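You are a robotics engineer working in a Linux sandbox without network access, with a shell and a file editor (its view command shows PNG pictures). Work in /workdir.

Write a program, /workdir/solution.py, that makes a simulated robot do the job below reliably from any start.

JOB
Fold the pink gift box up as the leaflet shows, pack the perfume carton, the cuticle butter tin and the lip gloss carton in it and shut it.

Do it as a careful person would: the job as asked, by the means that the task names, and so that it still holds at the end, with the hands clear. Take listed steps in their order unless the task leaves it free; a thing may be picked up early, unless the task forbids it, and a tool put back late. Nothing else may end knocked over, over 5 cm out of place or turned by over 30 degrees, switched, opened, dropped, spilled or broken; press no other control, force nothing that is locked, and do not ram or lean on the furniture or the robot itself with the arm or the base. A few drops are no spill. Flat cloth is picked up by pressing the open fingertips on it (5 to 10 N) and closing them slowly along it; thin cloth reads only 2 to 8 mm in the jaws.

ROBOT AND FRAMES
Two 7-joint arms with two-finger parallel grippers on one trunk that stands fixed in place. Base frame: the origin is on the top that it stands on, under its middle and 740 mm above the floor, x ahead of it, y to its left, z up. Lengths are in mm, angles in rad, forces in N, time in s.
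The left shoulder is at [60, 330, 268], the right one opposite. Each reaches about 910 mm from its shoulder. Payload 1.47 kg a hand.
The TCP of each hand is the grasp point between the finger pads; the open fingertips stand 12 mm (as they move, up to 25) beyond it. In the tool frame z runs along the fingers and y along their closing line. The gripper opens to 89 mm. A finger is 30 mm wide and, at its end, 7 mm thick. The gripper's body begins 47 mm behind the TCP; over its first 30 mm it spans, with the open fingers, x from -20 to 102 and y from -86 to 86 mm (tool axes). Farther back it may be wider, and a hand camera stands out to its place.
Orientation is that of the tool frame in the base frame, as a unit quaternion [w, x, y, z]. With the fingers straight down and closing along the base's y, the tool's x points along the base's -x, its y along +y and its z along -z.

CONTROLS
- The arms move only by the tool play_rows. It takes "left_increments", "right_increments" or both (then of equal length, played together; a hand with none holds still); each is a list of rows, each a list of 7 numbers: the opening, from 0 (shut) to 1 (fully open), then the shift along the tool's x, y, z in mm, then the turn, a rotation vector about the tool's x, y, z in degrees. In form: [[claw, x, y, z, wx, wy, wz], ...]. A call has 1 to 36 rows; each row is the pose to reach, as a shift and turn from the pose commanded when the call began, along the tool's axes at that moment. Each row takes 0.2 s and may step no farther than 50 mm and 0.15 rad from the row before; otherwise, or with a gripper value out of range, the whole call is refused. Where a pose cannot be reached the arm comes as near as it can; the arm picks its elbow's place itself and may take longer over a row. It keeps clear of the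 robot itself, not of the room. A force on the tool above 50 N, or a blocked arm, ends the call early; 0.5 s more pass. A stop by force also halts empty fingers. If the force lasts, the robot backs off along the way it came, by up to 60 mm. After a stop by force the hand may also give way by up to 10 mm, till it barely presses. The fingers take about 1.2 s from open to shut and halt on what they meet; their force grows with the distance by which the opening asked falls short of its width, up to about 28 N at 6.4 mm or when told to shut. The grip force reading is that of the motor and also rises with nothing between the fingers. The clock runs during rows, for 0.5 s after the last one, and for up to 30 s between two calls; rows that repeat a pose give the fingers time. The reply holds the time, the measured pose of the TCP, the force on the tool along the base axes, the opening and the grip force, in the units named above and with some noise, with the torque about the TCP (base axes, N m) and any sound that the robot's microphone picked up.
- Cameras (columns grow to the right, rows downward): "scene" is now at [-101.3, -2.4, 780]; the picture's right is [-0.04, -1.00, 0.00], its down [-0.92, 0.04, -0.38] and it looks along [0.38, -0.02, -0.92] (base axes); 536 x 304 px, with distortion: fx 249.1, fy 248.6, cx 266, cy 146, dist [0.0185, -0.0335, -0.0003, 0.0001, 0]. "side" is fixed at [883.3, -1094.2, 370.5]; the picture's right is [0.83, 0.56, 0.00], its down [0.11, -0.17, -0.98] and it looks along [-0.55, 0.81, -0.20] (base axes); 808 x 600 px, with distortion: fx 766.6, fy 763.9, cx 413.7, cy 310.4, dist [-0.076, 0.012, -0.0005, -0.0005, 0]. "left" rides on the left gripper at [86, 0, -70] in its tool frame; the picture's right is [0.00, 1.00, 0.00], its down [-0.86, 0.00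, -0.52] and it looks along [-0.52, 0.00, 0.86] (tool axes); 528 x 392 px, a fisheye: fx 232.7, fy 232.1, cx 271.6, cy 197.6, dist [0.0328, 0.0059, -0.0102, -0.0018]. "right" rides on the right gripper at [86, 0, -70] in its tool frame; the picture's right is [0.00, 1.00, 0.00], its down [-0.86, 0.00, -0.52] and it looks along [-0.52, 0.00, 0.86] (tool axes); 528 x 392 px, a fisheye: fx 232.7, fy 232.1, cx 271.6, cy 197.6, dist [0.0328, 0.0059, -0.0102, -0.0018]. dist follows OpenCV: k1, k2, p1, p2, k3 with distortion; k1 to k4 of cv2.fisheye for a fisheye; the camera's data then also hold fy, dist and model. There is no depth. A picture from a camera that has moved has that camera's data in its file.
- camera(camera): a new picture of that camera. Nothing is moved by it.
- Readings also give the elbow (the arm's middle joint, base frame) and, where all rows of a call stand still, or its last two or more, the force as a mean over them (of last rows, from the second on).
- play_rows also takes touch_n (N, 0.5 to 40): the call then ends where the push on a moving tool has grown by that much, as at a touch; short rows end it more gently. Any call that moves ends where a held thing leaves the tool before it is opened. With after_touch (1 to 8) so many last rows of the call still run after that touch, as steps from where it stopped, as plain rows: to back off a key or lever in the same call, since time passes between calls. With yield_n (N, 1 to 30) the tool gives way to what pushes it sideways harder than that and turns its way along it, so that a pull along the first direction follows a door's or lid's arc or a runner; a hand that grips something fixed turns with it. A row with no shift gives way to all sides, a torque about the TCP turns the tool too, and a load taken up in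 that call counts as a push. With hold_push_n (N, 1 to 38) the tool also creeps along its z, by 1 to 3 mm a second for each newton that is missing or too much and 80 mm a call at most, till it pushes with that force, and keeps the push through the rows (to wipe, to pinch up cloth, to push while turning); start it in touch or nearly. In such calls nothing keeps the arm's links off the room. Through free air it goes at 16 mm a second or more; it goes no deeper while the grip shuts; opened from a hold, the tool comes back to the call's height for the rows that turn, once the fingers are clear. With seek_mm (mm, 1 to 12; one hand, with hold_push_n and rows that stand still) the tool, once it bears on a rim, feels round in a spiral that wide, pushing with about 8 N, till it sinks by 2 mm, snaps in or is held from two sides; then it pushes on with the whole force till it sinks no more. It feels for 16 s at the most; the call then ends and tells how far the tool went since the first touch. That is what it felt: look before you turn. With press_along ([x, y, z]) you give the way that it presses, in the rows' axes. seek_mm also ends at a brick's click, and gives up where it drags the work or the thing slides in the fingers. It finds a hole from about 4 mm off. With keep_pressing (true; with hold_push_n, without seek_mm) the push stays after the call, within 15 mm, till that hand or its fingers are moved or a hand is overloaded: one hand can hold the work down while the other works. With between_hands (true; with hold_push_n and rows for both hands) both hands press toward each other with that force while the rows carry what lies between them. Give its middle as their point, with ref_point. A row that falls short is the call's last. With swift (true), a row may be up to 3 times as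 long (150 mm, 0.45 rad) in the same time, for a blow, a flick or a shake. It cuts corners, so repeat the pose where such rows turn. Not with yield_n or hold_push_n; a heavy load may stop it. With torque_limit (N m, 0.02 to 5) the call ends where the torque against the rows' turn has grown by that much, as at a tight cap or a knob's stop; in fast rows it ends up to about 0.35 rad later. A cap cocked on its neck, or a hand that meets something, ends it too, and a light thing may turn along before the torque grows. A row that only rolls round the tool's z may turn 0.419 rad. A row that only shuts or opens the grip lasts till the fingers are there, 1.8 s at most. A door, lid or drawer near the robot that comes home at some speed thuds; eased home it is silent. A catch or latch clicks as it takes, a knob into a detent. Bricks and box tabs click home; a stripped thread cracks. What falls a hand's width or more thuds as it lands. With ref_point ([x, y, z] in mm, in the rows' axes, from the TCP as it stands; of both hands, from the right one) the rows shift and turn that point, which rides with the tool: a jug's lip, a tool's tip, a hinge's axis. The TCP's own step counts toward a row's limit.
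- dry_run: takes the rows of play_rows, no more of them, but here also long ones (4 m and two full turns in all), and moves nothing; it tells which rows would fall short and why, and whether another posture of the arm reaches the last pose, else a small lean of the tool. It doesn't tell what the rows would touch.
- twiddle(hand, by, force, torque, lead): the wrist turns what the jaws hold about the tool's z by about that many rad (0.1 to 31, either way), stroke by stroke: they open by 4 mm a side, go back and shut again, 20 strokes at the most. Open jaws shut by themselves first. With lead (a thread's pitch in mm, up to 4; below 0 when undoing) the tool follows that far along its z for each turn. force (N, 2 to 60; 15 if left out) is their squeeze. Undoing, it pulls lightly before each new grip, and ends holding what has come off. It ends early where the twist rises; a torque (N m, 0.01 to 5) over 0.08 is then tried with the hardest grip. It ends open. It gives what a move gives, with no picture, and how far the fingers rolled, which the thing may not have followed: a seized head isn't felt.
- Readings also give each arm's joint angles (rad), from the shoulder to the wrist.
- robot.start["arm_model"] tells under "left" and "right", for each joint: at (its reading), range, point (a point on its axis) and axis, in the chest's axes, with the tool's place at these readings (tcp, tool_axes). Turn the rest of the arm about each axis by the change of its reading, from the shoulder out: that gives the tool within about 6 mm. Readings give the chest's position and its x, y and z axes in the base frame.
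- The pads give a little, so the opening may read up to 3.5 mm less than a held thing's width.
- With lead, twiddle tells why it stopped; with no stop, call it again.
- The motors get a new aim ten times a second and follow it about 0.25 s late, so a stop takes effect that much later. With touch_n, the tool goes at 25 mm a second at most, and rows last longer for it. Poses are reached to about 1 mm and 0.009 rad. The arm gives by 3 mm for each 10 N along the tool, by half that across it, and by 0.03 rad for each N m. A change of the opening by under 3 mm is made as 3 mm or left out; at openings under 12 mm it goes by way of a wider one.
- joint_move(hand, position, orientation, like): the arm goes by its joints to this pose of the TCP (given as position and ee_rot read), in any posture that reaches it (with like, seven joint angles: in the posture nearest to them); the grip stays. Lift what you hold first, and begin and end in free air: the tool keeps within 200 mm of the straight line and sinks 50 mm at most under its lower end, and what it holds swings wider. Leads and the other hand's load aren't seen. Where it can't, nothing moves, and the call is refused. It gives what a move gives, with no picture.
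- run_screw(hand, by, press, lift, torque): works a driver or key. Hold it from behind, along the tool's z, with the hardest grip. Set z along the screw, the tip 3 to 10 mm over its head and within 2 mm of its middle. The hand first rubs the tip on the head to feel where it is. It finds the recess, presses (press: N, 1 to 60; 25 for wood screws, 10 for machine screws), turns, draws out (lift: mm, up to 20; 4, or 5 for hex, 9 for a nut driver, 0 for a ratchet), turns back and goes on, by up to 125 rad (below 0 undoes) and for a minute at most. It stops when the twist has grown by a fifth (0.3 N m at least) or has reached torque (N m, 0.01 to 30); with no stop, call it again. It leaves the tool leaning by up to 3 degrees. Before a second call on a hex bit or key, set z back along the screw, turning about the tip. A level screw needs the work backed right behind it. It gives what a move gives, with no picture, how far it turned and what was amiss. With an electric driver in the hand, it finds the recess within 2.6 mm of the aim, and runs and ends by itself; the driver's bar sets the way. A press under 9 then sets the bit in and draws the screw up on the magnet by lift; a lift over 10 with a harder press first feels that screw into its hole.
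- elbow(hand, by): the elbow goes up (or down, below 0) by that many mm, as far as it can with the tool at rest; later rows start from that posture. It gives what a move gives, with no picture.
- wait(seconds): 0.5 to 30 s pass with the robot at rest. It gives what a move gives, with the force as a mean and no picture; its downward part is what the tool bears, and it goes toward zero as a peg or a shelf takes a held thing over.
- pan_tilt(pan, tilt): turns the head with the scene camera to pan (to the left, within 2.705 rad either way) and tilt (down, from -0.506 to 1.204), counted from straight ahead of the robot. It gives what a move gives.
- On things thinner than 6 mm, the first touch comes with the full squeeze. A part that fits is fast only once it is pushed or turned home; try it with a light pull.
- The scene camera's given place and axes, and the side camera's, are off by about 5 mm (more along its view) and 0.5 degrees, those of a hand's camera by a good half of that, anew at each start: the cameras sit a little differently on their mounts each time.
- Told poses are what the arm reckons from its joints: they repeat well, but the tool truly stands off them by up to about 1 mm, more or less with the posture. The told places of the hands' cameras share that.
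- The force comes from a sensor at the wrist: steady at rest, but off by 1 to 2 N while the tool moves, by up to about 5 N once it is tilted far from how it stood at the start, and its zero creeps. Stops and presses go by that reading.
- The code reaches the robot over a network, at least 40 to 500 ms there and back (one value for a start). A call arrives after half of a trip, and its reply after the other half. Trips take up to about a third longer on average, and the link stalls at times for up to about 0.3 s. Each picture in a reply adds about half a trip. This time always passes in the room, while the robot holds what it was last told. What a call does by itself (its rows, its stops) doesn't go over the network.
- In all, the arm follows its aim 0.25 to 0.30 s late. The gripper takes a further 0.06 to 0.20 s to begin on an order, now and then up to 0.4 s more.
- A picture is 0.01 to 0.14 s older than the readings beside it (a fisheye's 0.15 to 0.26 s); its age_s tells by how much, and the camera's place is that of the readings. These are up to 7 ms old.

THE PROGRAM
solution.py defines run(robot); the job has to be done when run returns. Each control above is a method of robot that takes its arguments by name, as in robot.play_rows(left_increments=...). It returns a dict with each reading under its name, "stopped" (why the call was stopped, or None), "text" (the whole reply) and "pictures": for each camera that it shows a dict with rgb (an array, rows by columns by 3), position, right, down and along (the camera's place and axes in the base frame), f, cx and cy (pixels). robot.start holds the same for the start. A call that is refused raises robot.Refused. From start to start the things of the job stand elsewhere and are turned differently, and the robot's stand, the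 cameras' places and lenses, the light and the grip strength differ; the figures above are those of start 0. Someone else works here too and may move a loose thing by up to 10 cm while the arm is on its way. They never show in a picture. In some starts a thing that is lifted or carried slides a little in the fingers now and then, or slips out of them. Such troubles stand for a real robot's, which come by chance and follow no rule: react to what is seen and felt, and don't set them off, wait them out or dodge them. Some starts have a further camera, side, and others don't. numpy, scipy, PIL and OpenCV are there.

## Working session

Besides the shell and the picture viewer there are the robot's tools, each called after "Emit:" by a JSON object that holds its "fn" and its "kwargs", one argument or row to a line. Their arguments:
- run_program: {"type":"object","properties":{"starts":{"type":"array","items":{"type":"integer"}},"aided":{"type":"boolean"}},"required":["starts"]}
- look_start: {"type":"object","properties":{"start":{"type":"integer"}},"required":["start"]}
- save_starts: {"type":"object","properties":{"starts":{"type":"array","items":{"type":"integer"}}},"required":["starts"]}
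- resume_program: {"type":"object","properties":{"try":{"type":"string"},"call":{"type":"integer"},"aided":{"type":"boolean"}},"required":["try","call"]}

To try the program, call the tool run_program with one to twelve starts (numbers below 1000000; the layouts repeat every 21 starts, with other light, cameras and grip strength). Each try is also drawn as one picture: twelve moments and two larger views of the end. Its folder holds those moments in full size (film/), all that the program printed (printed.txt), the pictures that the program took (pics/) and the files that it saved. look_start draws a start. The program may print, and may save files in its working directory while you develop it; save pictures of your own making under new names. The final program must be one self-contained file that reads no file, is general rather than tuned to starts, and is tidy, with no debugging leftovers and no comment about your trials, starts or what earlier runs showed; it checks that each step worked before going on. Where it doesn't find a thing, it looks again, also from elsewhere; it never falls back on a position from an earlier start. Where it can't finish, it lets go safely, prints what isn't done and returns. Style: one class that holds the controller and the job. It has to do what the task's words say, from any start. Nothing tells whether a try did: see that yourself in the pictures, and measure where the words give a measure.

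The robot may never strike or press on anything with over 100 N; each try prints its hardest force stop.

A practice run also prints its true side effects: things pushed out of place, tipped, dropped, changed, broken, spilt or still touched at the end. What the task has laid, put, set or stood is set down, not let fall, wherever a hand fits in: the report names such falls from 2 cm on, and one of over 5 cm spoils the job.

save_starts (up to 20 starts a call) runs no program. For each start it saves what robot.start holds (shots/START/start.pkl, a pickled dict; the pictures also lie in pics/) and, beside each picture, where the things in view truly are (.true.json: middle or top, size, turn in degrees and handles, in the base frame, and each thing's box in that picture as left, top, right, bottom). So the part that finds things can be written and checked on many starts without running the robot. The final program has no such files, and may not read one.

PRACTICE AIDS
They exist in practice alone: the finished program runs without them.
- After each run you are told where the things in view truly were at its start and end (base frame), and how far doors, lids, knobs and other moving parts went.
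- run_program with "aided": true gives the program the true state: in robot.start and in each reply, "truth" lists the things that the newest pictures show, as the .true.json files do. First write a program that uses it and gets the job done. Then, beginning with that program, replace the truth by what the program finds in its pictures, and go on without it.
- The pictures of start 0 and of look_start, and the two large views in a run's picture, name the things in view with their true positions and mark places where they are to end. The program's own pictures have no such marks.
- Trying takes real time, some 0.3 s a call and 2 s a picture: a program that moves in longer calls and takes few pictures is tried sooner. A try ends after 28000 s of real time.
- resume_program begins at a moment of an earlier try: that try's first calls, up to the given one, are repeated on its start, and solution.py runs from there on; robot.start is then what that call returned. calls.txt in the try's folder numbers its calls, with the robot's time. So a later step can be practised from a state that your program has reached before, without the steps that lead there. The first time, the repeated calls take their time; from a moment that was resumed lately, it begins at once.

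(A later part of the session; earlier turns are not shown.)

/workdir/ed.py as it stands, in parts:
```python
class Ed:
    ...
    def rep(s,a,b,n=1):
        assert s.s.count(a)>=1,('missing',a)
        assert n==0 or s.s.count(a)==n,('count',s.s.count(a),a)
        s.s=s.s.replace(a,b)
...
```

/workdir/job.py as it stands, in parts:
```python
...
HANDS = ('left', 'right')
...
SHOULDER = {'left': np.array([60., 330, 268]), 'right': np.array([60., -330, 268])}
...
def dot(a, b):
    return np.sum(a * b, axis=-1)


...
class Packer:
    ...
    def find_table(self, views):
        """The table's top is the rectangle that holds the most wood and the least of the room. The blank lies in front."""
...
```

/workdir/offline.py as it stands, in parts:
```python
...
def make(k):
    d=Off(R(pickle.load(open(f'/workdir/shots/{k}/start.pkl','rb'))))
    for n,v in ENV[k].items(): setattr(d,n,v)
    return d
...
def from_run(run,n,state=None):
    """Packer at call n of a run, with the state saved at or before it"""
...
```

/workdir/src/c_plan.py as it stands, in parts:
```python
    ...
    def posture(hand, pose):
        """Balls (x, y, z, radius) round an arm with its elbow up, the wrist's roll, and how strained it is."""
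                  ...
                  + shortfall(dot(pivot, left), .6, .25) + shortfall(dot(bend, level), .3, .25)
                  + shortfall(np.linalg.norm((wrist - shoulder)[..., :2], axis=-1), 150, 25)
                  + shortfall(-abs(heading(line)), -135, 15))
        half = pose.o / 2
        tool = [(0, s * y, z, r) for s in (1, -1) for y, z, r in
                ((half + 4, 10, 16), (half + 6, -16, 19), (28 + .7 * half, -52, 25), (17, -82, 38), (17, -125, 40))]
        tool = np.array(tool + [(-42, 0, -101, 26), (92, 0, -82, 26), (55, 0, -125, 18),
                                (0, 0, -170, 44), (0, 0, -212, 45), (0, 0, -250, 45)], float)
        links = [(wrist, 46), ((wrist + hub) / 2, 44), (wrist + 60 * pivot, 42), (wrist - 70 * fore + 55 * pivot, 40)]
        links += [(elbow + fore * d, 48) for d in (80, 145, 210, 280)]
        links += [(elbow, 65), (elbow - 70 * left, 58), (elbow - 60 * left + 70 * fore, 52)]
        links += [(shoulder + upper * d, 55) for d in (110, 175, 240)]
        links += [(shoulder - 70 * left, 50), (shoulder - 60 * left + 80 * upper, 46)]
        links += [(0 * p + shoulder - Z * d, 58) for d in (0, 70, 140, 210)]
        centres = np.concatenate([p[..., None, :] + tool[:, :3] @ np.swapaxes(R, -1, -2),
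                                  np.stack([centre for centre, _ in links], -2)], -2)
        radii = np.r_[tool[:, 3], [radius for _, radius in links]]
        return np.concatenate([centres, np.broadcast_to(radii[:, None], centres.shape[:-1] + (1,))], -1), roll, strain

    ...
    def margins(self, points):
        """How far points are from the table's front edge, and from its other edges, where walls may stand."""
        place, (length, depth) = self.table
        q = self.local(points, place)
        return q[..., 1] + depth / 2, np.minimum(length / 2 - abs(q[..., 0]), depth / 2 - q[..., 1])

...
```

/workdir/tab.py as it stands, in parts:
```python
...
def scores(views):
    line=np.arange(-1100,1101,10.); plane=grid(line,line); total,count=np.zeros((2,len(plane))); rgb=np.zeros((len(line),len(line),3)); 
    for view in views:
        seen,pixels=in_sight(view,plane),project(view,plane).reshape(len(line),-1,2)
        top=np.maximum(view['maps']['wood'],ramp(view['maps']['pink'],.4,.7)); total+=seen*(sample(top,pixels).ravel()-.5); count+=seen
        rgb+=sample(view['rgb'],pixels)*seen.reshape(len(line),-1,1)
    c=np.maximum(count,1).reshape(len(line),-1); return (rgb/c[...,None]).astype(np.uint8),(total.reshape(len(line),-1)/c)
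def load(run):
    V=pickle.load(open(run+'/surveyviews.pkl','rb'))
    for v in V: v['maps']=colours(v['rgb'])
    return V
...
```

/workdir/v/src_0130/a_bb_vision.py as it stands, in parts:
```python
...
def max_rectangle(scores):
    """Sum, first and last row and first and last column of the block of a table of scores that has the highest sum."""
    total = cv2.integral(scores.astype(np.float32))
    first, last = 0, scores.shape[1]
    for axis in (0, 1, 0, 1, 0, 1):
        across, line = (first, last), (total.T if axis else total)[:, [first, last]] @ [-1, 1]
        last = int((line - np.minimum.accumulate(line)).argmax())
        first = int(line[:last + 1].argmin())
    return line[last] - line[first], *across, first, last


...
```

```bash
cd /workdir; sed -n 1,290p src/e_job.py
```

```text
    # ---- Ways of touching the card

    @staticmethod
    def at_edge(hinge, out, radius, angle, lag=0., lean=0., kink=0.):
        """Shut fingers with their narrow side behind a flap's edge, and their tips `lag` past that edge."""
        out = np.array([*out, 0.])
        edge = np.array([*hinge, CARD / 2]) + radius * (out * cos(angle) + Z * sin(angle))
        slope = min(lean, 90 - angle - kink)
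        point = edge - lag * (out * sin(slope) + Z * cos(slope)) + (out * sin(angle) - Z * cos(angle)) * CARD / 2
        point[2] = max(point[2], 2.5 + 30 * sin(lean))
        return tip_at(point, aim(out, out * lean), x=-15)

    def behind(self, panel, spot, R, folds):
        """Shut fingers against the outer face of a panel, at a spot (u, v) of the flat blank."""
        turned, shift = panel_frames({**self.folds, **folds})[panel]
        normal = np.clip(-4 * R.T @ turned[:, 2], -1, 1)
        return tip_at(turned @ [*spot, 0] + shift, R, x=-15 * normal[0], y=-11 * normal[1])

    def prepare(self, ways, shapes=()):
        """Bring the box to a place where one of the ways can be done. Returns that way and the working hand."""
        flat, planner = self.folds['front'] < 60, None
        for attempt in range(30 if flat else 6):
            (cost,), (choice,) = self.rate(ways, shapes, self.place[None])
            self.note('plan', cost, choice[1], self.place, choice[0].get('tag'))
            limit = cost - .6 - attempt * (.05 if flat else .4)
            if limit < .2:
                return choice
            planner = planner or (self.slide_plan(ways, shapes) if flat else functools.partial(self.carry_plan, ways, shapes))
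            move = planner(limit)
            if move is None:
                break
            move()
            self.look()
        if move or cost > CEILING:
            raise Blocked('the box does not come to a place where the hands can work on it')
        return choice

    def carry(self, hand, hold, path):
        """Slide the box by its front wall along a path of places."""
        self.travel(hand, placed(shifted(hold, Z * 50), path[0]), [placed(hold, place) for place in path])
        self.confirm(hand)
        self.take_wall(hand, hold)
        self.move(hand, *(placed(hold._replace(o=0), place) for place in path[1:]), step=20, rest=1)
        self.place = path[-1]
        self.grip(hand, hold.o)
        self.withdraw(hand, 50)

    def drag(self, spots, shift, twist):
        """Press the open fingertips on one of the spots of the flat blank, and shift or twist it. It lags behind."""
        parts, options = np.linspace(0, 1, 5), []
        for hand, spot, roll in itertools.product(HANDS, spots, range(0, 360, 180 if twist else 45)):
            ways, turns = ((parts - (1 - share) / 2) / share for share in (DRAG_SHARE, TWIST_SHARE))
            places = spread(spot[None], self.place) + np.outer(ways, shift) + np.outer(self.place[2] + roll + turns * twist, Z)
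            poses = placed(tip_at(Z * CARD, aim(X), OPEN), places)
            cost = self.stroke_cost(hand, poses) + shortfall(np.minimum(*self.margins(poses.p)).min(), 60, 15)
            cost += np.linalg.norm(poses.p[0] - self.goal[hand].p) / 2000 + (1 - poses.R[0, :, 0] @ self.goal[hand].R[:, 0]) / 10
            options.append((cost, hand, spot, [Pose(p, R, OPEN) for p, R in zip(poses.p, poses.R)]))
        cost, hand, spot, poses = min(options, key=lambda option: option[0])
        self.note('plan', 'drag', cost, hand, spot, shift, twist)
        self.travel(hand, shifted(poses[0], Z * 60), poses)
        self.move(hand, shifted(poses[0], Z * 10), rest=1)
        self.touch(hand, -Z * 18)
        self.move(hand, self.goal[hand], rest=3, hold_push_n=10)
        self.place = slid(self.place, spot, shift, twist)
        self.move(hand, *(shifted(pose, self.goal[hand].p - poses[0].p) for pose in poses[1:]), step=7, hold_push_n=10)
        self.withdraw(hand, 150)

    def confirm(self, hand):
        """Check from where a hand is that nobody has moved the box since the last look."""
        state = self.box_state()
        fit = self.fit([self.view(hand)], BLANK, box_frames, 'pink', state, np.r_[3, 3, 1.5, np.full(len(CREASES), 1.5)])
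        self.note('confirm', hand, fit)
        if fit.count > 20 and (fit.share < .3 or np.linalg.norm((fit.state - state)[:3] * [1, 1, 2]) > 7):
            raise Blocked('the box is not where it was')

    def take_places(self, hand, start, hold, force=0):
        """Bring one hand to where its work starts. The other one presses on the box with `force`, or else grips it."""
        holder = OTHER[hand]
        above = {hand: placed(start, self.place), holder: placed(shifted(hold, Z * 75), self.place)}
        first = max(HANDS, key=lambda h: self.route(h, above[h], above[OTHER[h]])[1] + .5 * (h == holder))
        self.travel(first, above[first], [placed(hold, self.place)] * (first == holder))
        self.busy.add(first)
        if first == hand:
            self.travel(holder, above[holder])
        self.confirm(holder)
        if force:
            self.follow(holder, [shifted(hold, Z * 14)], rest=1)
            self.press(holder, force)
        else:
            self.take_wall(holder, hold)
        if first == holder:
            self.travel(hand, above[hand])
        self.busy.discard(hand)

    def take_wall(self, hand, hold):
        self.follow(hand, [shifted(hold, Z * 42)])
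        self.ease(hand, hold)
        self.grip(hand, 0)
        self.busy.add(hand)

    def ease(self, hand, *poses):
        """Go through poses of the box frame where nothing should be in the way."""
        if self.follow(hand, poses, step=12, touch_n=7):
            raise Blocked(f'something is in the way of the {hand} hand')

    def let_up(self, hand):
        if self.reading[hand + '_gripper_force'] > 15 and self.measured(hand).o > 1:
            self.grip(hand, 34)
        self.move(hand, shifted(self.measured(hand)._replace(o=self.goal[hand].o), Z * 75), step=25, rest=1)
        self.settle(hand)
        self.busy.discard(hand)

    def lift_edge(self, hand, hinge, out, radius, top, push):
        """Raise a flat flap by friction: push on its edge and swing the fingertip up round its crease.

        Returns whether the flap is still felt at the top of the swing.
        """
        outward = turn(Z, self.place[2]) @ [*out, 0]
        self.follow(hand, [shifted(self.at_edge(hinge, out, radius + 7, 0), Z * 3)], rest=2)
        zero = self.force(hand)
        self.touch(hand, -Z * 12, 2)
        level, give = self.goal[hand], self.give(hand)
        wanted = outward * (push + 1) + Z * 3
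        self.move(hand, shifted(level, -outward * 7 - Z * .5), shifted(level, -outward * 7 - .7 * give @ wanted),
                  step=5, rest=1)
        self.load(hand, wanted, zero)
        start = shifted(self.goal[hand], give @ (Z * 3 + outward * push))
        rays = [outward * cos(angle) + Z * sin(angle) for angle in np.linspace(0, top, 7)[1:]]
        self.move(hand, *(shifted(start, (ray - outward) * radius - give @ ray * push) for ray in rays), rest=2)
        return (self.force(hand) - zero) @ outward > 2.5

    # ---- The steps of the leaflet

    def fold_front(self):
        ways = []
        for side, camera in itertools.product((1, -1), (X, -X)):
            sweep = [self.at_edge((-side * 30, -54), -Y[:2], 61, angle, 15) for angle in range(14, 151, 8)]
            flick = self.at_edge((side * 50, -54), -Y[:2], 70, 0)
            ways.append(dict(side=side, sweep=sweep, work=[flick, sweep[0], sweep[9], sweep[-1]], tag=(side, camera),
                             hold=tip_at((side * 58, 22, CARD), aim(camera, (side * 22, 8)))))
        way, hand = self.prepare(ways, [{'front': 90}])
        self.take_places(hand, shifted(way['work'][0], Z * 50), way['hold'], 25)
        flat = self.folds['front'] < 10
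        self.expect({'front': (86, 10), **{('front ear', side): (-8, 8) for side in (1, -1)}})
        if flat and not self.lift_edge(hand, (way['side'] * 50, -54), -Y[:2], 63, 42, 11):
            raise Blocked('the front wall slipped off the fingertip')
        clear = shifted(self.at_edge((way['side'] * 50, -54), -Y[:2], 78, 0), Z * 3)
        sweep = way['sweep']
        self.follow(hand, [shifted(clear, Z * 35), clear, shifted(sweep[0], -Y * 14), *sweep], rest=1)
        self.note('pushed')
        self.wait(8)
        self.follow(hand, [*sweep[:8:-1], shifted(sweep[9], -Y * 25), shifted(sweep[9], -Y * 25 + Z * 50)])
        self.let_up(OTHER[hand])

    def lift_tuck(self):
        ways = [dict(u=u, work=[self.at_edge((u, 221.4), Y[:2], 63, angle) for angle in (0, 50)], tag=(u, camera, lean),
                     hold=tip_at((u, 168, CARD), aim(camera, (lean, -18))))
                for u in (-45, 45) for camera in (X, -X, -Y) for lean in (-15, 15)]
        way, hand = self.prepare(ways)
        self.take_places(hand, shifted(way['work'][0], Z * 50), way['hold'], 25)
        self.expect({'tuck': (24, 10)})
        self.lift_edge(hand, (way['u'], 221.4), Y[:2], 56.6, 52, 11)
        self.wait(3)
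        self.follow(hand, [shifted(way['work'][1], Y * 35), shifted(way['work'][1], Y * 35 + Z * 30)])
        self.let_up(OTHER[hand])

    def fold_back(self):
        """Swing the back wall up by the tuck flap's edge, then push it on over by the lid."""
        ways = []
        for side, u, (spot, lean) in itertools.product((1, -1), (0, 55), ((155, 25), (203, 6))):
            hinge = (side * u, 54)
            up = [self.at_edge(hinge, Y[:2], 218, angle, 16, np.interp(angle, (20, 70), (25, 0)), 22)
                  for angle in range(6, 115, 6)]
            over = [self.at_edge(hinge, Y[:2], np.interp(angle, (90, 125, 144), (167, 135, 120)), angle, 28,
                                 np.interp(angle, (55, 105), (25, 0))) for angle in range(42, 145, 6)]
            ways.append(dict(work=[shifted(up[0], Y * 16), *up, *over], up=up, over=over, tag=(side, u, spot),
                             hold=tip_at((side * spot, 0, CARD), aim(side * X, (side * lean, 0)), OPEN)))
        way, hand = self.prepare(ways, [{'back': 45}, {'back': 90}, {'back': 135}])
        up, over = way['up'], way['over']
        self.take_places(hand, shifted(way['work'][0], Z * 50), way['hold'], 22)
        low = self.folds['back'] < 50
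        self.expect({'back': (80, 10), 'lid': (0, 8), 'tuck': (None, 8),
                     **{(part, side): (None, 6) for part in ('back ear', 'wing') for side in (1, -1)}})
        if low:
            self.follow(hand, [way['work'][0], *up], step=25)
            self.note('up')
            self.wait(5)
            self.follow(hand, [*up[:7:-1], shifted(up[7], Y * 15)], step=25)
        self.follow(hand, over, step=25)
        self.note('over')
        self.wait(8)
        self.follow(hand, [*over[:4:-1], shifted(over[5], Y * 20 + Z * 10), shifted(over[5], Y * 20 + Z * 90)], step=25)
        self.let_up(OTHER[hand])

    @staticmethod
    def far_holds(side):
        """Grips on the front wall, away from one side."""
        return [tip_at((-side * 50, -54, 34), aim(-side * X, (-side * lean, 0)), 34.) for lean in (5, 17)]

    def fold_ear(self, side, wall):
        """Turn an ear in, past square, so that it springs back to nearly square. `wall` is -1 in front, 1 behind."""
        ear = ('back ear' if wall > 0 else 'front ear', side)
        R = aim((side, -.36), (side * 42, -24)) if wall > 0 else aim(side * X, (side * 20, 0))
        sweep = [self.behind(ear, (side * 123, wall * (86 if wall > 0 else 80)), R, {ear: angle})
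                 for angle in np.linspace(self.folds[ear] - 27, 144, 13)]
        sweep[0] = shifted(sweep[0], [side * 6, 8 * (wall > 0), 0])
        entry = shifted(sweep[0], [side * 45, 0, 30])
        back = [pose for pose in sweep[::-1] if side * (pose.p + pose.R[:, 2] * 25)[0] < 118][:6]
        way, hand = self.prepare([dict(work=[entry, *sweep], hold=hold) for hold in self.far_holds(side)])
        self.take_places(hand, entry, way['hold'])
        self.expect({ear: (82, 10), PANELS[ear][0]: (None, 6), **({('wing', side): (None, 8), 'lid': (None, 4)} if wall > 0 else {})})
        self.ease(hand, sweep[0])
        self.follow(hand, sweep[1:], step=20)
        self.note('ear')
        self.wait(8)
        self.follow(hand, back, step=20)
        self.withdraw(hand, 70)
        self.let_up(OTHER[hand])

    def lift_side(self, side):
        """Bend the end of a side flap up, so that a finger can get under it."""
        out = side * X[:2]
        work = [self.at_edge((side * 160, -12), out, radius, angle) for radius, angle in ((72, 0), (65, 60))]
        way, hand = self.prepare([dict(work=work, hold=hold) for hold in self.far_holds(side)])
        self.take_places(hand, shifted(work[0], Z * 50), way['hold'])
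        self.expect({('outer', side): (None, 4), ('top', side): (3, 3), ('inner', side): (25, 10)})
        self.lift_edge(hand, (side * 160, -12), out, 65, 60, 8)
        self.wait(4)
        self.follow(hand, [shifted(work[1], side * X * 45), shifted(work[1], side * X * 45 + Z * 40)], step=25)
        self.let_up(OTHER[hand])

    def tip_lid_back(self):
        """Bend the lid back, so that it leaves room over the box."""
        ways = []
        for side in (1, -1):
            sweep = [self.at_edge((side * 55, 54), -Y[:2], 154, angle, 16) for angle in range(58, 131, 8)]
            sweep = [shifted(pose, Z * 63) for pose in sweep]
            ways += [dict(work=[shifted(sweep[0], Z * 60), *sweep], hold=hold) for hold in self.far_holds(side)]
        way, hand = self.prepare(ways, [{'lid': -40}])
        self.take_places(hand, way['work'][0], way['hold'])
        self.expect({'lid': (-14, 10), 'tuck': (None, 6)})
        self.follow(hand, way['work'][1:], step=25)
        self.note('lid')
        self.wait(6)
        self.follow(hand, way['work'][::-1], step=30)
        self.let_up(OTHER[hand])

    def roll_side(self, side):
        """One finger rolls the inner wall over and down while the other backs the outer wall; then they squeeze.

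        The back wall is first pushed upright, or its ear would stand too high for the wall's top to pass. The
        finger lingers on the ridge, so that both of its creases are bent and not only the weaker one.
        """
        keys, outer, top, inner = [], *(self.folds[part, side] for part in ('outer', 'top', 'inner'))
        for angle in np.linspace(outer, 78, 7):
            curl = max(top + inner, 48)
            turned, shift = panel_frames({('outer', side): angle, ('top', side): top, ('inner', side): curl - top})['inner', side]
            u, _, z = turned @ [side * 181, 0, -6] + shift
            keys.append((side * u, z, np.clip(95 - angle - curl, 18, 44), 0 if z < 45 else 24, 0))
        keys[:0] = [(keys[0][0] + out, max(keys[0][1] - 20, 9) + up, *keys[0][2:]) for out, up in ((70, 40), (70, 0), (22, 0))]
        keys += [(94, 81, 18, 24, 0), (93, 75, 20, 24, 4), (91, 71, 20, 24, 10), (87, 66, 20, 24, 14)]
        ridge = len(keys)
        keys += [(78, 61, 18, 22, 6), (71, 54, 8, 25, 3), (65, 41, 0, 31, 0), (61, 30, 0, 35, 0), (70, 24, 0, 26, 0),
                 (78, 25, 0, 18, 0), (84.8, 27, 0, 10, 0)]
        roll = []
        for u, z, lean, opening, _ in keys:
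            R = aim(-Y, (side * lean, -8))
            roll.append(tip_at((side * u, -10, z), R, opening, y=-np.sign(side * R[0, 1]) * opening / 2))
        nudge = [self.at_edge((side * 65, 54), Y[:2], 167, angle, 12) for angle in range(68, 101, 4)]
        nudge.insert(0, shifted(nudge[0], Z * 90))
        if self.locked:
            nudge = []
        way, hand = self.prepare([dict(work=roll + nudge, hold=hold) for hold in self.far_holds(side)])
        self.take_places(hand, (nudge + roll)[0], way['hold'])
        self.expect({'front': (None, 5), 'back': (None, 5), 'lid': (None, 5), ('outer', side): (None, 20), ('top', side): (None, 20),
                     ('inner', side): (None, 20), ('front ear', side): (None, 5), ('back ear', side): (None, 5)})
        if nudge:
            self.follow(hand, nudge + nudge[::-1], step=25)
            self.travel(hand, placed(roll[0], self.place))
        self.follow(hand, roll[:2], step=20)
        clicks = self.clicks
        self.follow(hand, roll[2:ridge - 4], step=12)
        push = self.give(hand) @ turn(Z, self.place[2]) @ [side * .3, 0, 1]
        for k in range(ridge - 4, len(roll)):
            self.move(hand, shifted(placed(roll[k], self.place), -push * keys[k][4]), step=12, rest=1)
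            self.note('roll', k)
            if k == ridge - 1:
                self.wait(4)
        self.grip(hand, 0)
        self.note('shut', self.reading[hand + '_opening'])
```

```bash
cd /workdir; sed -n 290,500p src/e_job.py
```

```text
        self.note('shut', self.reading[hand + '_opening'])
        if not 6.5 < self.measured(hand).o < 13:
            raise Blocked('the side walls did not close over the ears')
        self.grip(hand, 22)
        self.note('open')
        ridge = tip_at((side * 88.5, -10, 76), aim(-Y, (0, -8)))
        self.follow(hand, [shifted(ridge, Z * 6)._replace(o=22), ridge], rest=5)
        self.note('above')
        self.press(hand, 28)
        self.note('pressed')
        if self.clicks > clicks:
            self.lock(side)
        self.withdraw(hand, 70)
        self.let_up(OTHER[hand])

    def lock(self, side):
        """Note that a side's tabs have clicked home, which holds its walls and ears square."""
        self.locked.add(side)
        for name, angle in ((('outer', side), 92), (('top', side), 92), (('inner', side), 86), (('front ear', side), 90),
                            (('back ear', side), 90), ('front', 89), ('back', 89)):
            self.folds[name], self.doubts[name] = angle, 2

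    @staticmethod
    def grasp(present, pitch):
        """The hand on a present, in a frame on the middle of its top with x along its length."""
        return tip_at((0, 0, -9.5), aim(X, (pitch, 0)), present.width)

    def way_in(self, present, pitch, side):
        """Poses of the box frame that take a present down into the box, the camera toward the front."""
        grasp, tip, poses = self.grasp(present, pitch), max(pitch - 21, 0), []
        for u, v, height, tilt, twist in present.way:
            R = turn(Y, -tilt * np.sign(u) * side) @ turn(Z, twist * side - 90) @ turn(Y, -tip)
            height += CARD + present.width / 2 * sin(tilt) + present.length / 2 * sin(tip)
            top = [side * u, v, height] + R[:, 2] * present.height
            poses.append(Pose(top + R @ grasp.p, R @ grasp.R, 0))
        return poses

    def pick_plan(self, name, hand, pitch):
        """Cost and pose of the best grip of one hand on a present."""
        present, (x, y, top, yaw) = PRESENTS[name], self.presents[name]
        turns = np.arange(0, 360, 15 if present.length == present.width else 180)
        grips = shifted(placed(self.grasp(present, pitch), [(x, y, yaw + by) for by in turns]), Z * top)
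        cost = self.arm_cost(hand, grips, tray=False)[0]
        fingers = grips.p[:, None] + np.array([(dx, dy * (present.width / 2 + 18), 0) for dx in (-15, 0, 15)
                                               for dy in (-1, 1)]) @ np.swapaxes(grips.R, 1, 2)
        for other, (*centre, _, angle) in self.presents.items():
            if other != name:
                beyond = abs(self.local(fingers, (*centre, angle))[..., :2]) - np.array(PRESENTS[other][:2]) / 2
                cost += shortfall(beyond.max(-1).min(-1), 8, 5)
        k = cost.argmin()
        return cost[k], Pose(grips.p[k], grips.R[k], present.width + 18)

    def pack(self, name):
        present, ways = PRESENTS[name], []
        for pitch, side in itertools.product((12, 21, 30), self.packing_sides):
            extra = {hand: self.pick_plan(name, hand, pitch)[0] + pitch / 100 for hand in HANDS}
            work = [pose._replace(o=present.width) for pose in self.way_in(present, pitch, side)]
            ways.append(dict(work=work, extra=extra, pitch=pitch, side=side, tag=(pitch, side, extra)))
        way, hand = self.prepare(ways)
        self.packing_sides = (way['side'],)
        grip = self.pick_plan(name, hand, way['pitch'])[1]
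        self.travel(hand, shifted(grip, Z * 70), [grip] + [placed(pose, self.place) for pose in way['work']])
        self.move(hand, shifted(grip, Z * 25), rest=1)
        if self.move(hand, grip, step=12, touch_n=7):
            raise Blocked(f'something is in the way of the {hand} hand')
        self.grip(hand, 0)
        self.note('grip', self.reading[hand + '_opening'])
        self.move(hand, shifted(self.goal[hand], Z * 40), step=20, rest=2, carrying=True)
        self.note('lift', self.reading[hand + '_opening'], self.force(hand)[2])
        poses = self.way_in(present, way['pitch'], way['side'])
        self.travel(hand, placed(poses[0], self.place))
        self.call('camera', camera=hand)
        self.ease(hand, *poses[1:])
        self.note('down')
        self.touch(hand, -Z * 8, 3)
        self.note('touch', self.local(self.goal[hand].p, self.place) - poses[-1].p)
        self.grip(hand, present.width + 5)
        self.note('open', self.reading[hand + '_opening'])
        self.withdraw(hand, 85)

    def crease_tuck(self):
        """Press the tuck flap's edge down toward the lid's hinge, so that the flap folds and the lid stays."""
        ways = []
        for side, camera in itertools.product((1, -1), (-Y, Y)):
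            sweep = []
            for angle in np.linspace(self.folds['tuck'], 146, 12):
                lid = np.interp(angle, (self.folds['tuck'], 90), (self.folds['lid'], -20))
                turned, shift = panel_frames({**self.folds, 'lid': lid, 'tuck': angle})['tuck']
                edge, face = np.array([(0, 278, 1.5), (0, 261.4, 0)]) @ turned.T + shift
                sweep.append(tip_at((side * 45, edge[1] + 1.6, max(edge[2], face[2]) + .5), aim(camera)))
            ways += [dict(work=[shifted(sweep[0], Z * 25), *sweep], hold=hold) for hold in self.far_holds(side)]
        way, hand = self.prepare(ways, [{'lid': -30}])
        self.take_places(hand, way['work'][0], way['hold'])
        self.expect({'tuck': (88, 10), 'lid': (None, 8)})
        self.follow(hand, way['work'][1:], step=12)
        self.note('tuck')
        self.wait(8)
        self.follow(hand, way['work'][:2:-1], step=30)
        self.let_up(OTHER[hand])

    def fold_wing(self, side):
        """Turn a wing of the lid in as far as it goes, so that it springs back to nearly square."""
        wing, sweep = ('wing', side), []
        for angle in np.linspace(self.folds[wing] - 28, 156, 13):
            part = np.clip((angle - 10) / 134, 0, 1)
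            R = aim((side, -.6 * part), (side * (40 - 10 * part), 18 - 43 * part))
            sweep.append(self.behind(wing, (side * 120, 158), R, {wing: angle}))
        entry = shifted(sweep[0], [side * 30, 15, 40])
        way, hand = self.prepare([dict(work=[entry, *sweep], hold=hold) for hold in self.far_holds(side)])
        self.take_places(hand, entry, way['hold'])
        self.expect({wing: (89, 10), 'lid': (None, 5), 'tuck': (None, 5)})
        self.ease(hand, sweep[0])
        self.follow(hand, sweep[1:], step=20)
        self.note('wing')
        self.wait(8)
        self.follow(hand, sweep[:4:-1], step=20)
        self.withdraw(hand, 70)
        self.let_up(OTHER[hand])

    def shut_lid(self):
        """Straddle the lid's upper crease: one finger brings the lid down and the other steers the tuck flap in."""
        keys = ((self.folds['lid'] - 7, 18, 78), (0, 20, 78), (18, 20, 78), (30, 20, 76), (36, 21, 66), (42, 26, (92, 32)),
                (46, 30, (102, 34)), (50, 34, (110, 36)), (54, 38, (111, 38)), (58, 42, (110, 38)), (62, 42, (108, 35)),
                (66, 42, (104, 30)), (71, 39, 54), (76, 34, 58), (83, 26, 60), (91, 16, 60))
        ways = []
        for side in (1, -1):
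            sweep = []
            for lid, behind, tuck in keys:
                steered = isinstance(tuck, tuple)
                frames = panel_frames({**self.folds, 'back': 90, 'lid': lid, 'tuck': tuck[0] if steered else 88})
                rear = frames['lid'][0] @ [-side * 15, 221.4 - behind, 0] + frames['lid'][1]
                front = frames['tuck'][0] @ [-side * 15, 221.4 + tuck[1], 0] + frames['tuck'][1] if steered else rear - Y * tuck
                across = rear - front
                R = aim(-side * X, (0, -np.degrees(np.arctan2(across[2], across[1]))))
                sweep.append(tip_at((rear + front) / 2, R, np.linalg.norm(across)))
            ways += [dict(work=[shifted(sweep[0], Z * 45), *sweep], tag=(side, v),
                          hold=tip_at((side * 102, v, 62.5), aim(side * X, (side * 25, 0)))) for v in (-10,)]
        way, hand = self.prepare(ways)
        self.take_places(hand, way['work'][0], way['hold'], 20)
        self.expect({'lid': (90, 10), 'tuck': (90, 8), **{('wing', side): (None, 5) for side in (1, -1)}})
        self.ease(hand, way['work'][1])
        for k, pose in enumerate(way['work'][2:]):
            self.follow(hand, [pose], step=8, rest=1)
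            self.note('shut', keys[k + 1], self.reading[hand + '_gripper_force'])
        self.wait(4)
        self.withdraw(hand, 50)
        self.note('released')
        self.let_up(OTHER[hand])

    def press_lid(self):
        """Press the lid's front edge home."""
        way, hand = self.prepare([dict(work=[tip_at((0, -38, 100), aim(camera)), tip_at((0, -38, 62), aim(camera))])
                                  for camera in (X, -X, Y, -Y)])
        self.travel(hand, placed(shifted(way['work'][0], Z * 20), self.place))
        self.confirm(hand)
        self.expect({'lid': (91, 8)})
        self.follow(hand, way['work'], step=8, touch_n=12)
        self.move(hand, self.goal[hand], rest=8, hold_push_n=12)
        self.note('pressed', self.measured(hand).p[2] - reach(0))
        self.withdraw(hand, 70)

    # ---- The job

    def let_go(self):
        """Bring both hands clear, the one that holds the box last. A present in the hand goes back where it lay."""
        for hand in sorted(HANDS, key=lambda hand: hand in self.busy):
            with contextlib.suppress(Blocked):
                if self.measured(hand).p[2] < 230:
                    self.let_up(hand)
        self.busy.clear()

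    def ensure(self, what, done, step, *arguments):
        """Do a step, and look, until it is done."""
        for _ in range(5):
            if done():
                return
            self.note('step', what)
            try:
                step(*arguments)
            except Blocked as trouble:
                print(f'Trying again to {what}: {trouble}')
                self.let_go()
            self.look()
        if not done():
            raise Failed(f'could not {what}')

    def bend(self, what, crease, angle, step, *arguments):
        self.ensure(what, lambda: self.folds[crease] > angle, step, *arguments)

    def fold_tray(self):
        self.bend('fold the front wall up', 'front', 74, self.fold_front)
        self.bend('bend the tuck flap', 'tuck', 14, self.lift_tuck)
        self.bend('fold the back wall up', 'back', 70, self.fold_back)
        for side, (wall, ear) in itertools.product((1, -1), ((-1, 'front ear'), (1, 'back ear'))):
            self.bend(f'turn a {ear} in', (ear, side), 68, self.fold_ear, side, wall)
        for side in (-1, 1):
            self.ensure('bend a side flap', lambda: sum(self.folds[part, side] for part in ('outer', 'top', 'inner')) > 18,
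                        self.lift_side, side)
            self.ensure('roll a side wall in', lambda: side in self.locked, self.roll_side, side)
            self.ensure('tip the lid back', lambda: self.folds['lid'] < -7, self.tip_lid_back)

    def fold_lid(self):
        self.bend('fold the tuck flap', 'tuck', 76, self.crease_tuck)
        for side in (1, -1):
            self.bend('fold a wing of the lid', ('wing', side), 82, self.fold_wing, side)
        self.bend('bring the lid down', 'lid', 66, self.shut_lid)
        self.bend('press the lid home', 'lid', 87, self.press_lid)
```

```bash
cd /workdir; cat ed.py offline.py why.py tab.py build.py; ls runs | tail -8; ls runs/063_start2 | tr '\n' ' ' | cut -c1-900; free -m; nproc
```

```text
class Ed:
    def __init__(s,p): s.p='/workdir/'+p; s.s=open(s.p).read()
    def __enter__(s): return s.rep
    def rep(s,a,b,n=1):
        assert s.s.count(a)>=1,('missing',a)
        assert n==0 or s.s.count(a)==n,('count',s.s.count(a),a)
        s.s=s.s.replace(a,b)
    def __exit__(s,e,*a):
        if e is None: open(s.p,'w').write(s.s)
import pickle,numpy as np
from job import *
from vis import R
ENV=pickle.load(open('/workdir/v/env.pkl','rb'))
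class Stop(Exception): pass
class Off(Packer):
    def note(s,*a): pass
    def prepare(s,ways,shapes=(),**o): s.args=(ways,shapes,o); raise Stop
def make(k):
    d=Off(R(pickle.load(open(f'/workdir/shots/{k}/start.pkl','rb'))))
    for n,v in ENV[k].items(): setattr(d,n,v)
    return d
def ways(d,f,*a):
    try: f(*a)
    except Stop: return d.args

def from_run(run,n,state=None):
    """Packer at call n of a run, with the state saved at or before it"""
    import glob
    k=int(run.split('start')[1].split('_')[0].strip('/'))%21
    d=Off(R(pickle.load(open(f'/workdir/shots/{min(k,19)}/start.pkl','rb'))))
    f=state or [x for x in sorted(glob.glob(run+'/at*.pkl')) if int(x[-8:-4])<=n][-1]
    for a,v in pickle.load(open(f,'rb')).items(): setattr(d,a,v)
    L=[x for x in pickle.load(open(run+'/log.pkl','rb'))[:n] if 'left_position' in x]
    d.reading=L[-1]; d.goal={h:d.measured(h) for h in HANDS}
    return d
from offline import *
def arm_terms(d,hand,pose):
    balls,roll,strain=d.posture(hand,pose); c,r=balls[:-4,:3],balls[:-4,3]
    return dict(p=pose.p.round(),strain=round(float(strain),1),roll=int(roll),wall=int((d.margins(c)[1]-r).min()),leaf=int((d.off_leaflet(c)-r).min()),post=int(d.gap(balls[:-4],POST)),own=int(d.gap(balls[:16],balls[-7:])),col=int(d.gap(balls[:20],COLUMN[OTHER[hand]])),tray=int((d.off_tray(c)-r).min()),cost=round(float(d.arm_cost(hand,pose)[0]),1)),balls
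def fmt(t): return ' '.join(f'{k}={v}' for k,v in t.items())
def explain(d,ways,shapes,place):
    place=np.array(place,float); (c,),((way,hand),)=d.rate(ways,shapes,place[None]); pts=np.vstack([box_points({**d.folds,**s}) for s in ({},*shapes)]); w=spread(pts,place)
    print('cost %.1f'%c,hand,way.get('tag'),'box %.1f'%d.box_cost(pts,place[None])[0],'feet',np.minimum(*d.margins(spread(grid((-75,75),(-40,40)),place))).min().round(),'wall',d.margins(w)[1].min().round(),'leaf',d.off_leaflet(w).min().round(),'tray',d.off_tray(w).min().round())
    hb=None
    if way.get('hold'): t,hb=arm_terms(d,OTHER[hand],placed(way['hold'],place)); print(' hold',fmt(t))
    W=way['work']
    for k in sorted(set(np.linspace(0,len(W)-1,6).round().astype(int))):
        P=placed(W[k],place); t,b=arm_terms(d,hand,P); print(' ',k,fmt(t),'gap',hb is not None and (int(min(d.gap(b[13:],hb),d.gap(b,hb[13:]))),int(d.gap(b[:13],hb[:13]))),'edge',int(np.minimum(*d.margins(P.p))))
def show_route(d,hand,target,other=None):
    way,c=d.route(hand,target,other); print('cost',c)
    ob=other and d.posture(OTHER[hand],other)[0]
    for P in way: t,b=arm_terms(d,hand,P); print(fmt(t),other and int(d.gap(b,ob)))
def plot(d,places=(),s=.35):
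    im=np.full((int(1400*s),int(1500*s),3),255,np.uint8); px=lambda P:np.c_[(750-P[:,1])*s,(850-P[:,0])*s].round().astype(np.int32)
    poly=lambda o,pl,c:cv2.polylines(im,[px(spread(np.c_[o,np.zeros(len(o))],pl))],True,c,1)
    poly(rectangle(*d.table[1]),d.table[0],(0,120,200)); poly(np.array(rectangle(420,152))+[0,76],d.leaflet,(255,0,0)); poly(rectangle(*TRAY),d.tray,(0,0,0))
    for c in ((0,0),(60,330),(60,-330)): cv2.circle(im,tuple(map(int,px(np.array([c]))[0])),int(55*s),(90,90,90),1)
    for pl,c in zip([d.place,*places],[(200,0,255),(0,160,0),(255,120,0),(0,0,0)]):
        for n,(*_,o) in PANELS.items(): poly(o,pl,c)
    return im
from job import *
import pickle,sys
def scores(views):
    line=np.arange(-1100,1101,10.); plane=grid(line,line); total,count=np.zeros((2,len(plane))); rgb=np.zeros((len(line),len(line),3)); 
    for view in views:
        seen,pixels=in_sight(view,plane),project(view,plane).reshape(len(line),-1,2)
        top=np.maximum(view['maps']['wood'],ramp(view['maps']['pink'],.4,.7)); total+=seen*(sample(top,pixels).ravel()-.5); count+=seen
        rgb+=sample(view['rgb'],pixels)*seen.reshape(len(line),-1,1)
    c=np.maximum(count,1).reshape(len(line),-1); return (rgb/c[...,None]).astype(np.uint8),(total.reshape(len(line),-1)/c)
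def load(run):
    V=pickle.load(open(run+'/surveyviews.pkl','rb'))
    for v in V: v['maps']=colours(v['rgb'])
    return V
if __name__=='__main__':
    out=[]
    for run in sys.argv[1:]:
        V=load(run); rgb,s=scores([v for v in V if v['name']=='scene'])
        out.append(cv2.resize(np.vstack([rgb[::-1,::-1,::-1],np.dstack([((s[::-1,::-1]+.5)*255).astype(np.uint8)]*3)]),None,fx=2,fy=2))
    cv2.imwrite('v/a.png',np.hstack(out))
import glob
open('/workdir/job.py','w').write(''.join(open(f).read() for f in sorted(glob.glob('/workdir/src/*.py'))).rstrip()+'\n')
058_start9
059_start9
060_start9
061_start2
062_start2
063_start0
063_start2
063_start9
at0032.pkl at0132.pkl at0173.pkl at0216.pkl at0229.pkl at0275.pkl at0311.pkl at0340.pkl at0380.pkl at0406.pkl at0422.pkl at0469.pkl at0481.pkl at0533.pkl calls.txt film film.png full.txt log.pkl look0032.pkl look0041.pkl look0051.pkl look0060.pkl look0073.pkl look0084.pkl look0093.pkl look0103.pkl look0132.pkl look0149.pkl look0173.pkl look0188.pkl look0216.pkl look0229.pkl look0244.pkl look0275.pkl look0287.pkl look0311.pkl look0340.pkl look0354.pkl look0380.pkl look0406.pkl look0419.pkl look0422.pkl look0469.pkl look0481.pkl look0533.pkl look0582.pkl pics printed.txt solution.py surveyviews.pkl 
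               total        used        free      shared  buff/cache   available
Mem:            3984         348        3530          13         330        3636
Swap:              0           0           0
2
```

```bash
cd /workdir; cat > t.py <<'E'
from ed import Ed
with Ed('src/a_bb_vision.py') as rep:
    rep('''    first, last = 0, scores.shape[1]
    for axis in (0, 1, 0, 1, 0, 1):''','''    firsts, lasts = 5 * np.array(np.triu_indices(len(scores) // 5, 1))
    bands = total[:, lasts] - total[:, firsts]
    best = (bands - np.minimum.accumulate(bands)).max(0).argmax()
    first, last = firsts[best], lasts[best]
    for axis in (0, 1, 0, 1):''')
with Ed('src/c_plan.py') as rep:
    rep('''        links = [(wrist, 46), ((wrist + hub) / 2, 44), (wrist + 60 * pivot, 42), (wrist - 70 * fore + 55 * pivot, 40)]
        links += [(elbow + fore * d, 48) for d in (80, 145, 210, 280)]
        links += [(elbow, 65), (elbow - 70 * left, 58), (elbow - 60 * left + 70 * fore, 52)]
        links += [(shoulder + upper * d, 55) for d in (110, 175, 240)]
        links += [(shoulder - 70 * left, 50), (shoulder - 60 * left + 80 * upper, 46)]
''','''        outside, inside = np.sign(shoulder[1]) * left, -np.sign(shoulder[1]) * pivot
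        sway = .2 * abs(dot(elbow - shoulder, np.cross(left, Z)) - 52)[..., None]
        links = [(wrist, 46), ((wrist + hub) / 2, 44), (wrist + 60 * inside, 42), (wrist - 70 * fore + 55 * inside, 40)]
        links += [(elbow + fore * d, 48) for d in (80, 145, 210, 280)]
        links += [(elbow, 65), (elbow + (80 + sway) * outside, 45), (elbow + (65 + sway) * outside + 70 * fore, 45)]
        links += [(shoulder + upper * d, 55) for d in (110, 175, 240)]
        links += [(shoulder - 80 * outside, 50), (shoulder - 65 * outside + 80 * upper, 46)]
''')
E
python t.py; python build.py; cat > t.py <<'E'
from offline import *
import tab,time
np.set_printoptions(precision=0,suppress=True)
for run in ('runs/063_start9','runs/063_start0','runs/063_start2'):
    d=from_run(run,32); V=tab.load(run); t=time.time(); d.find_table([v for v in V if v['name']=='scene']); print(run,d.table,round(time.time()-t,1))
for k in range(20):
    d=make(k); o=[]
    for h in HANDS:
        b=d.posture(h,d.goal[h])[0][:-4]; e=b[24,:3] if 0 else None
        gap=(d.margins(b[:,:3])[1]-b[:,3]); 
        o+=[h[0],int(d.margins(SHOULDER[h])[1]),int(gap.min()),int(gap.argmin()),round(d.reading[h+'_joint angles'][2],2),np.array(d.reading[h+'_elbow'])-b[24,:3]]
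    print(k,*o)
E
python t.py
```

```text
runs/063_start9 (array([10., 81., 46.]), [np.float64(1240.0), np.float64(830.0)]) 0.7
runs/063_start0 (array([ -64., -133.,   88.]), [np.float64(1220.0), np.float64(810.0)]) 0.9
runs/063_start2 (array([ 340., -165.,  270.]), [np.float64(1220.0), np.float64(810.0)]) 0.8
0 l 152 -4 25 -0.09 [ 4. 10. -0.] r 407 266 25 -0.2 [ 11. -14.  -1.]
1 l 151 -15 25 -0.04 [ 2.  8. -0.] r 410 303 25 0.07 [-2.  3.  0.]
2 l 96 54 25 0.2 [6. 6. 0.] r 463 85 7 -0.03 [-7. -0. -0.]
3 l 105 86 27 0.23 [11. 10.  0.] r 454 77 7 -0.04 [-9. -0.  0.]
4 l 95 62 25 0.11 [ 2.  2. -0.] r 464 87 7 -0.04 [-9. -0. -0.]
5 l 145 -31 25 0.05 [-4. -7. -0.] r 415 252 25 -0.8 [  68. -127.  -32.]
6 l 244 135 2 0.13 [-1. -1. -0.] r 444 304 25 -0.66 [ 40. -86. -14.]
7 l 55 12 25 0.07 [1. 1. 0.] r 504 20 7 -0.04 [-3.  0.  0.]
8 l 415 37 2 -0.07 [-18.   0.  -0.] r 145 94 25 0.09 [ 0. -1. -0.]
9 l 237 104 2 0.2 [-0. -4. -0.] r 340 270 25 -0.61 [ 16. -30.  -2.]
10 l 244 87 2 -0.36 [10. 20. -1.] r 454 358 2 -1.27 [  74. -217. -120.]
11 l 95 77 27 0.15 [7. 7. 0.] r 464 87 7 -0.09 [-19.  -1.  -0.]
12 l 101 -1 30 0.09 [4. 4. 0.] r 127 -41 25 -0.01 [-1.  0.  1.]
13 l 195 34 2 0.45 [  48. -106.  -17.] r 365 313 25 0.18 [ 4. -5.  0.]
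14 l 115 75 25 0.09 [2. 1. 0.] r 444 67 7 -0.07 [-13.  -0.  -0.]
15 l 165 3 25 -0.08 [ 3.  9. -1.] r 395 249 25 -0.21 [ 12. -16.  -0.]
16 l 105 68 25 0.09 [4. 4. 0.] r 454 77 7 -0.08 [-19.  -1.  -0.]
17 l 405 27 2 -0.03 [-6.  0. -0.] r 155 124 25 0.07 [ 2. -1.  0.]
18 l 45 25 25 0.16 [ 8.  9. -1.] r 145 3 25 -0.04 [-3.  0. -0.]
19 l 125 81 25 0.1 [ 2.  1. -0.] r 434 57 7 -0.09 [-21.  -2.  -0.]
```

```bash
cd /workdir; tail -2 runs/063_start2/calls.txt | cut -c1-200; cut -d' ' -f1-8 runs/063_start2/calls.txt | awk '{for(i=1;i<=NF;i++) if($i ~ /play_rows|camera|wait|joint_move|pan_tilt/) c[$i]++} END{for(k in c) print k,c[k]}'; grep -n -A28 "^#406" runs/063_start2/full.txt | cut -c1-230 | grep -v " view \| confirm" | sed -n 1,14p; echo; awk -F'[# ]' '$2>=420 && $2<=470' runs/063_start2/full.txt | grep -v " view \| confirm\|route" | cut -c1-200
```

```text
581 1728.5 s camera
582 1732.4 s camera
camera 87
pan_tilt 6
wait 12
joint_move 11
play_rows 466
141:#406 [1444/160] look 3 0.90 [ 335.  139. -150.] err u-2.0 v-1.0 y-0.2 fe+=83+5 o-=0+3 i-=26-4
142:#406 [1444/160] STEP roll a side wall in
143:#406 [1444/160] 19.3 left [336.2 140.8 209.8] None
146-#419 [1474/166] look 1 0.82 [ 259.   99. -165.] err u-2.0 v-0.1 y+0.3 fe+=83+5 o-=0+4 i-=26-3
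147-#419 [1474/166] 0.6 left [260.9  99.6 195.3] None
148-#420 [1476/167]   ! the left forearm leant on something, up to 13 N
149-#420 [1476/167]   ! stopped in row 5 (left hand): the arm was blocked; the commanded pose is now the measured one
150-#421 [1477/167]   ! the left forearm leant on something, up to 11 N
152-#422 [1479/168] look 1 0.82 [ 259.   99. -165.] err u-3.0 v-0.5 y+0.5 fe+=83+5 o-=0+4 i-=26-4
153-#422 [1479/168] STEP roll a side wall in
154-#422 [1479/168] 0.5 left [261.8 100.2 195.5] None
155-#423 [1482/169]   ! the left forearm leant on something, up to 16 N
156-#427 [1491/169] square right [ 1.6  0.2 -0.2  2.3 -0.1  0.6 -1.9] [1.607, 0.11, -0.23, 2.255, -0.393, 0.686, -1.737] | front=83 back=73 | l[-1.  0.  0.] r[-0.  1. -1.] [ 259.   99. -165.]
158-#440 [1536/169] roll 10 | i-=35 t-=8 front=90 o-=85 fe-=89 be-=88 back=78 | l[-3. -1.  2.] r[ 0.  1. -1.] [ 259.   99. -165.]

#420 [1476/167]   ! the left forearm leant on something, up to 13 N
#420 [1476/167]   ! stopped in row 5 (left hand): the arm was blocked; the commanded pose is now the measured one
#421 [1477/167]   ! the left forearm leant on something, up to 11 N
#422 [1479/168] look 1 0.82 [ 259.   99. -165.] err u-3.0 v-0.5 y+0.5 fe+=83+5 o-=0+4 i-=26-4
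#422 [1479/168] STEP roll a side wall in
#422 [1479/168] 0.5 left [261.8 100.2 195.5] None
#423 [1482/169]   ! the left forearm leant on something, up to 16 N
#427 [1491/169] square right [ 1.6  0.2 -0.2  2.3 -0.1  0.6 -1.9] [1.607, 0.11, -0.23, 2.255, -0.393, 0.686, -1.737] | front=83 back=73 | l[-1.  0.  0.] r[-0.  1. -1.] [ 259.   99. -165.]
#440 [1536/169] roll 10 | i-=35 t-=8 front=90 o-=85 fe-=89 be-=88 back=78 | l[-3. -1.  2.] r[ 0.  1. -1.] [ 259.   99. -165.]
#441 [1538/169] roll 11 | i-=32 o-=90 be-=90 | l[-3. -1.  4.] r[ 0.  1. -0.] [ 259.   99. -165.]
#442 [1539/169] roll 12 | t-=11 | l[-5.  1. 11.] r[ 1.  1. -1.] [ 259.   99. -165.]
#443 [1541/169] roll 13 | t-=15 i-=39 | l[-5. -2. 12.] r[ 3.  1. -1.] [ 257.   99. -165.]
#445 [1547/169] roll 14 | t-=20 i-=43 | l[-2. -3. 12.] r[ 2.  1. -1.] [ 257.   99. -165.]
#446 [1550/169] roll 15 |  | l[-2.  0.  6.] r[ 2.  0. -0.] [ 258.   99. -165.]
#447 [1553/169] roll 16 | t-=34 i-=52 | l[-1. -0.  7.] r[-0.  0. -0.] [ 259.   99. -165.]
#448 [1556/169] roll 17 | t-=45 i-=55 | l[-4.  1.  3.] r[ 2. -0. -0.] [ 259.  100. -164.]
#449 [1558/169] roll 18 | i-=64 | l[-1.  0. 12.] r[ 1. -0. -0.] [ 258.  100. -164.]
#450 [1560/169] roll 19 | t-=47 o-=86 | l[-1.  1.  7.] r[ 1. -0. -0.] [ 258.  100. -165.]
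#451 [1562/169] roll 20 |  | l[-1.  1.  6.] r[ 0. -1. -1.] [ 259.  100. -164.]
#452 [1568/169] shut 30.8 |  | l[-1.  1.  6.] r[-0. -1. -1.] [ 259.  100. -164.]
#453 [1570/169]   ! stopped in row 3 (left hand): the held thing left the tool; the commanded pose is now the measured one
#454 [1572/169]   ! stopped in row 3 (left hand): the held thing left the tool; the commanded pose is now the measured one
#457 [1580/170]   ! the left forearm leant on something, up to 18 N
#457 [1580/170]   ! stopped in row 8 (left hand): the arm was blocked; the commanded pose is now the measured one
#458 [1582/171]   ! the left forearm leant on something, up to 55 N
#458 [1582/171]   ! hardest press of base, trunk or arm so far: 55 N
#458 [1582/171]   ! stopped in row 4 (left hand): the arm was blocked (forearm on something outside); the commanded pose is now the measured one
#459 [1585/171]   ! the left forearm leant on something, up to 41 N
#459 [1585/171]   ! hardest press of base, trunk or arm so far: 55 N
#459 [1585/171]   ! stopped in row 28 (left hand): the arm was blocked (forearm on something outside); the commanded pose is now the measured one
#460 [1587/171]   ! the left forearm leant on something, up to 41 N
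#460 [1587/171]   ! hardest press of base, trunk or arm so far: 55 N
#460 [1587/171]   ! stopped in row 8 (left hand): the arm was blocked; the commanded pose is now the measured one
#462 [1594/175]   ! the left forearm leant on something, up to 53 N
#462 [1594/175]   ! hardest press of base, trunk or arm so far: 55 N
#462 [1594/175]   ! stopped in row 7 (left hand): the arm was blocked (forearm on something outside); the commanded pose is now the measured one
#463 [1597/175]   ! the left forearm leant on something, up to 22 N
#463 [1597/175]   ! hardest press of base, trunk or arm so far: 55 N
#465 [1603/178]   ! the left forearm leant on something, up to 31 N
#465 [1603/178]   ! hardest press of base, trunk or arm so far: 55 N
#465 [1603/178]   ! stopped in row 6 (left hand): the arm was blocked (forearm on something outside); the commanded pose is now the measured one
#466 [1605/179]   ! the left forearm leant on something, up to 56 N
#466 [1605/179]   ! hardest press of base, trunk or arm so far: 55 N
#466 [1605/179]   ! stopped in row 6 (left hand): the arm was blocked (forearm on something outside); the commanded pose is now the measured one
#467 [1606/179]   ! the left forearm leant on something, up to 44 N
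#467 [1606/179]   ! hardest press of base, trunk or arm so far: 55 N
#467 [1606/179]   ! stopped in row 5 (left hand): the arm was blocked; the commanded pose is now the measured one
#468 [1608/179]   ! the left forearm leant on something, up to 54 N
#468 [1608/179]   ! hardest press of base, trunk or arm so far: 55 N
#468 [1608/179]   ! stopped in row 5 (left hand): the arm was blocked; the commanded pose is now the measured one
#469 [1611/181] look 3 0.61 [ 257.   99. -164.] err u+0.0 v-0.6 y+0.3 front=83+0 back=77+0 lid=1+1 fe+=83+5 fe-=82+1 be-=79-1 o-=51-3 t-=25+10 i-=37-7
#469 [1611/181] STEP roll a side wall in
#469 [1611/182] 0.3 left [256.8  99.6 196.3] None
#470 [1614/182]   ! the left forearm leant on something, up to 24 N
#470 [1614/182]   ! hardest press of base, trunk or arm so far: 55 N
```

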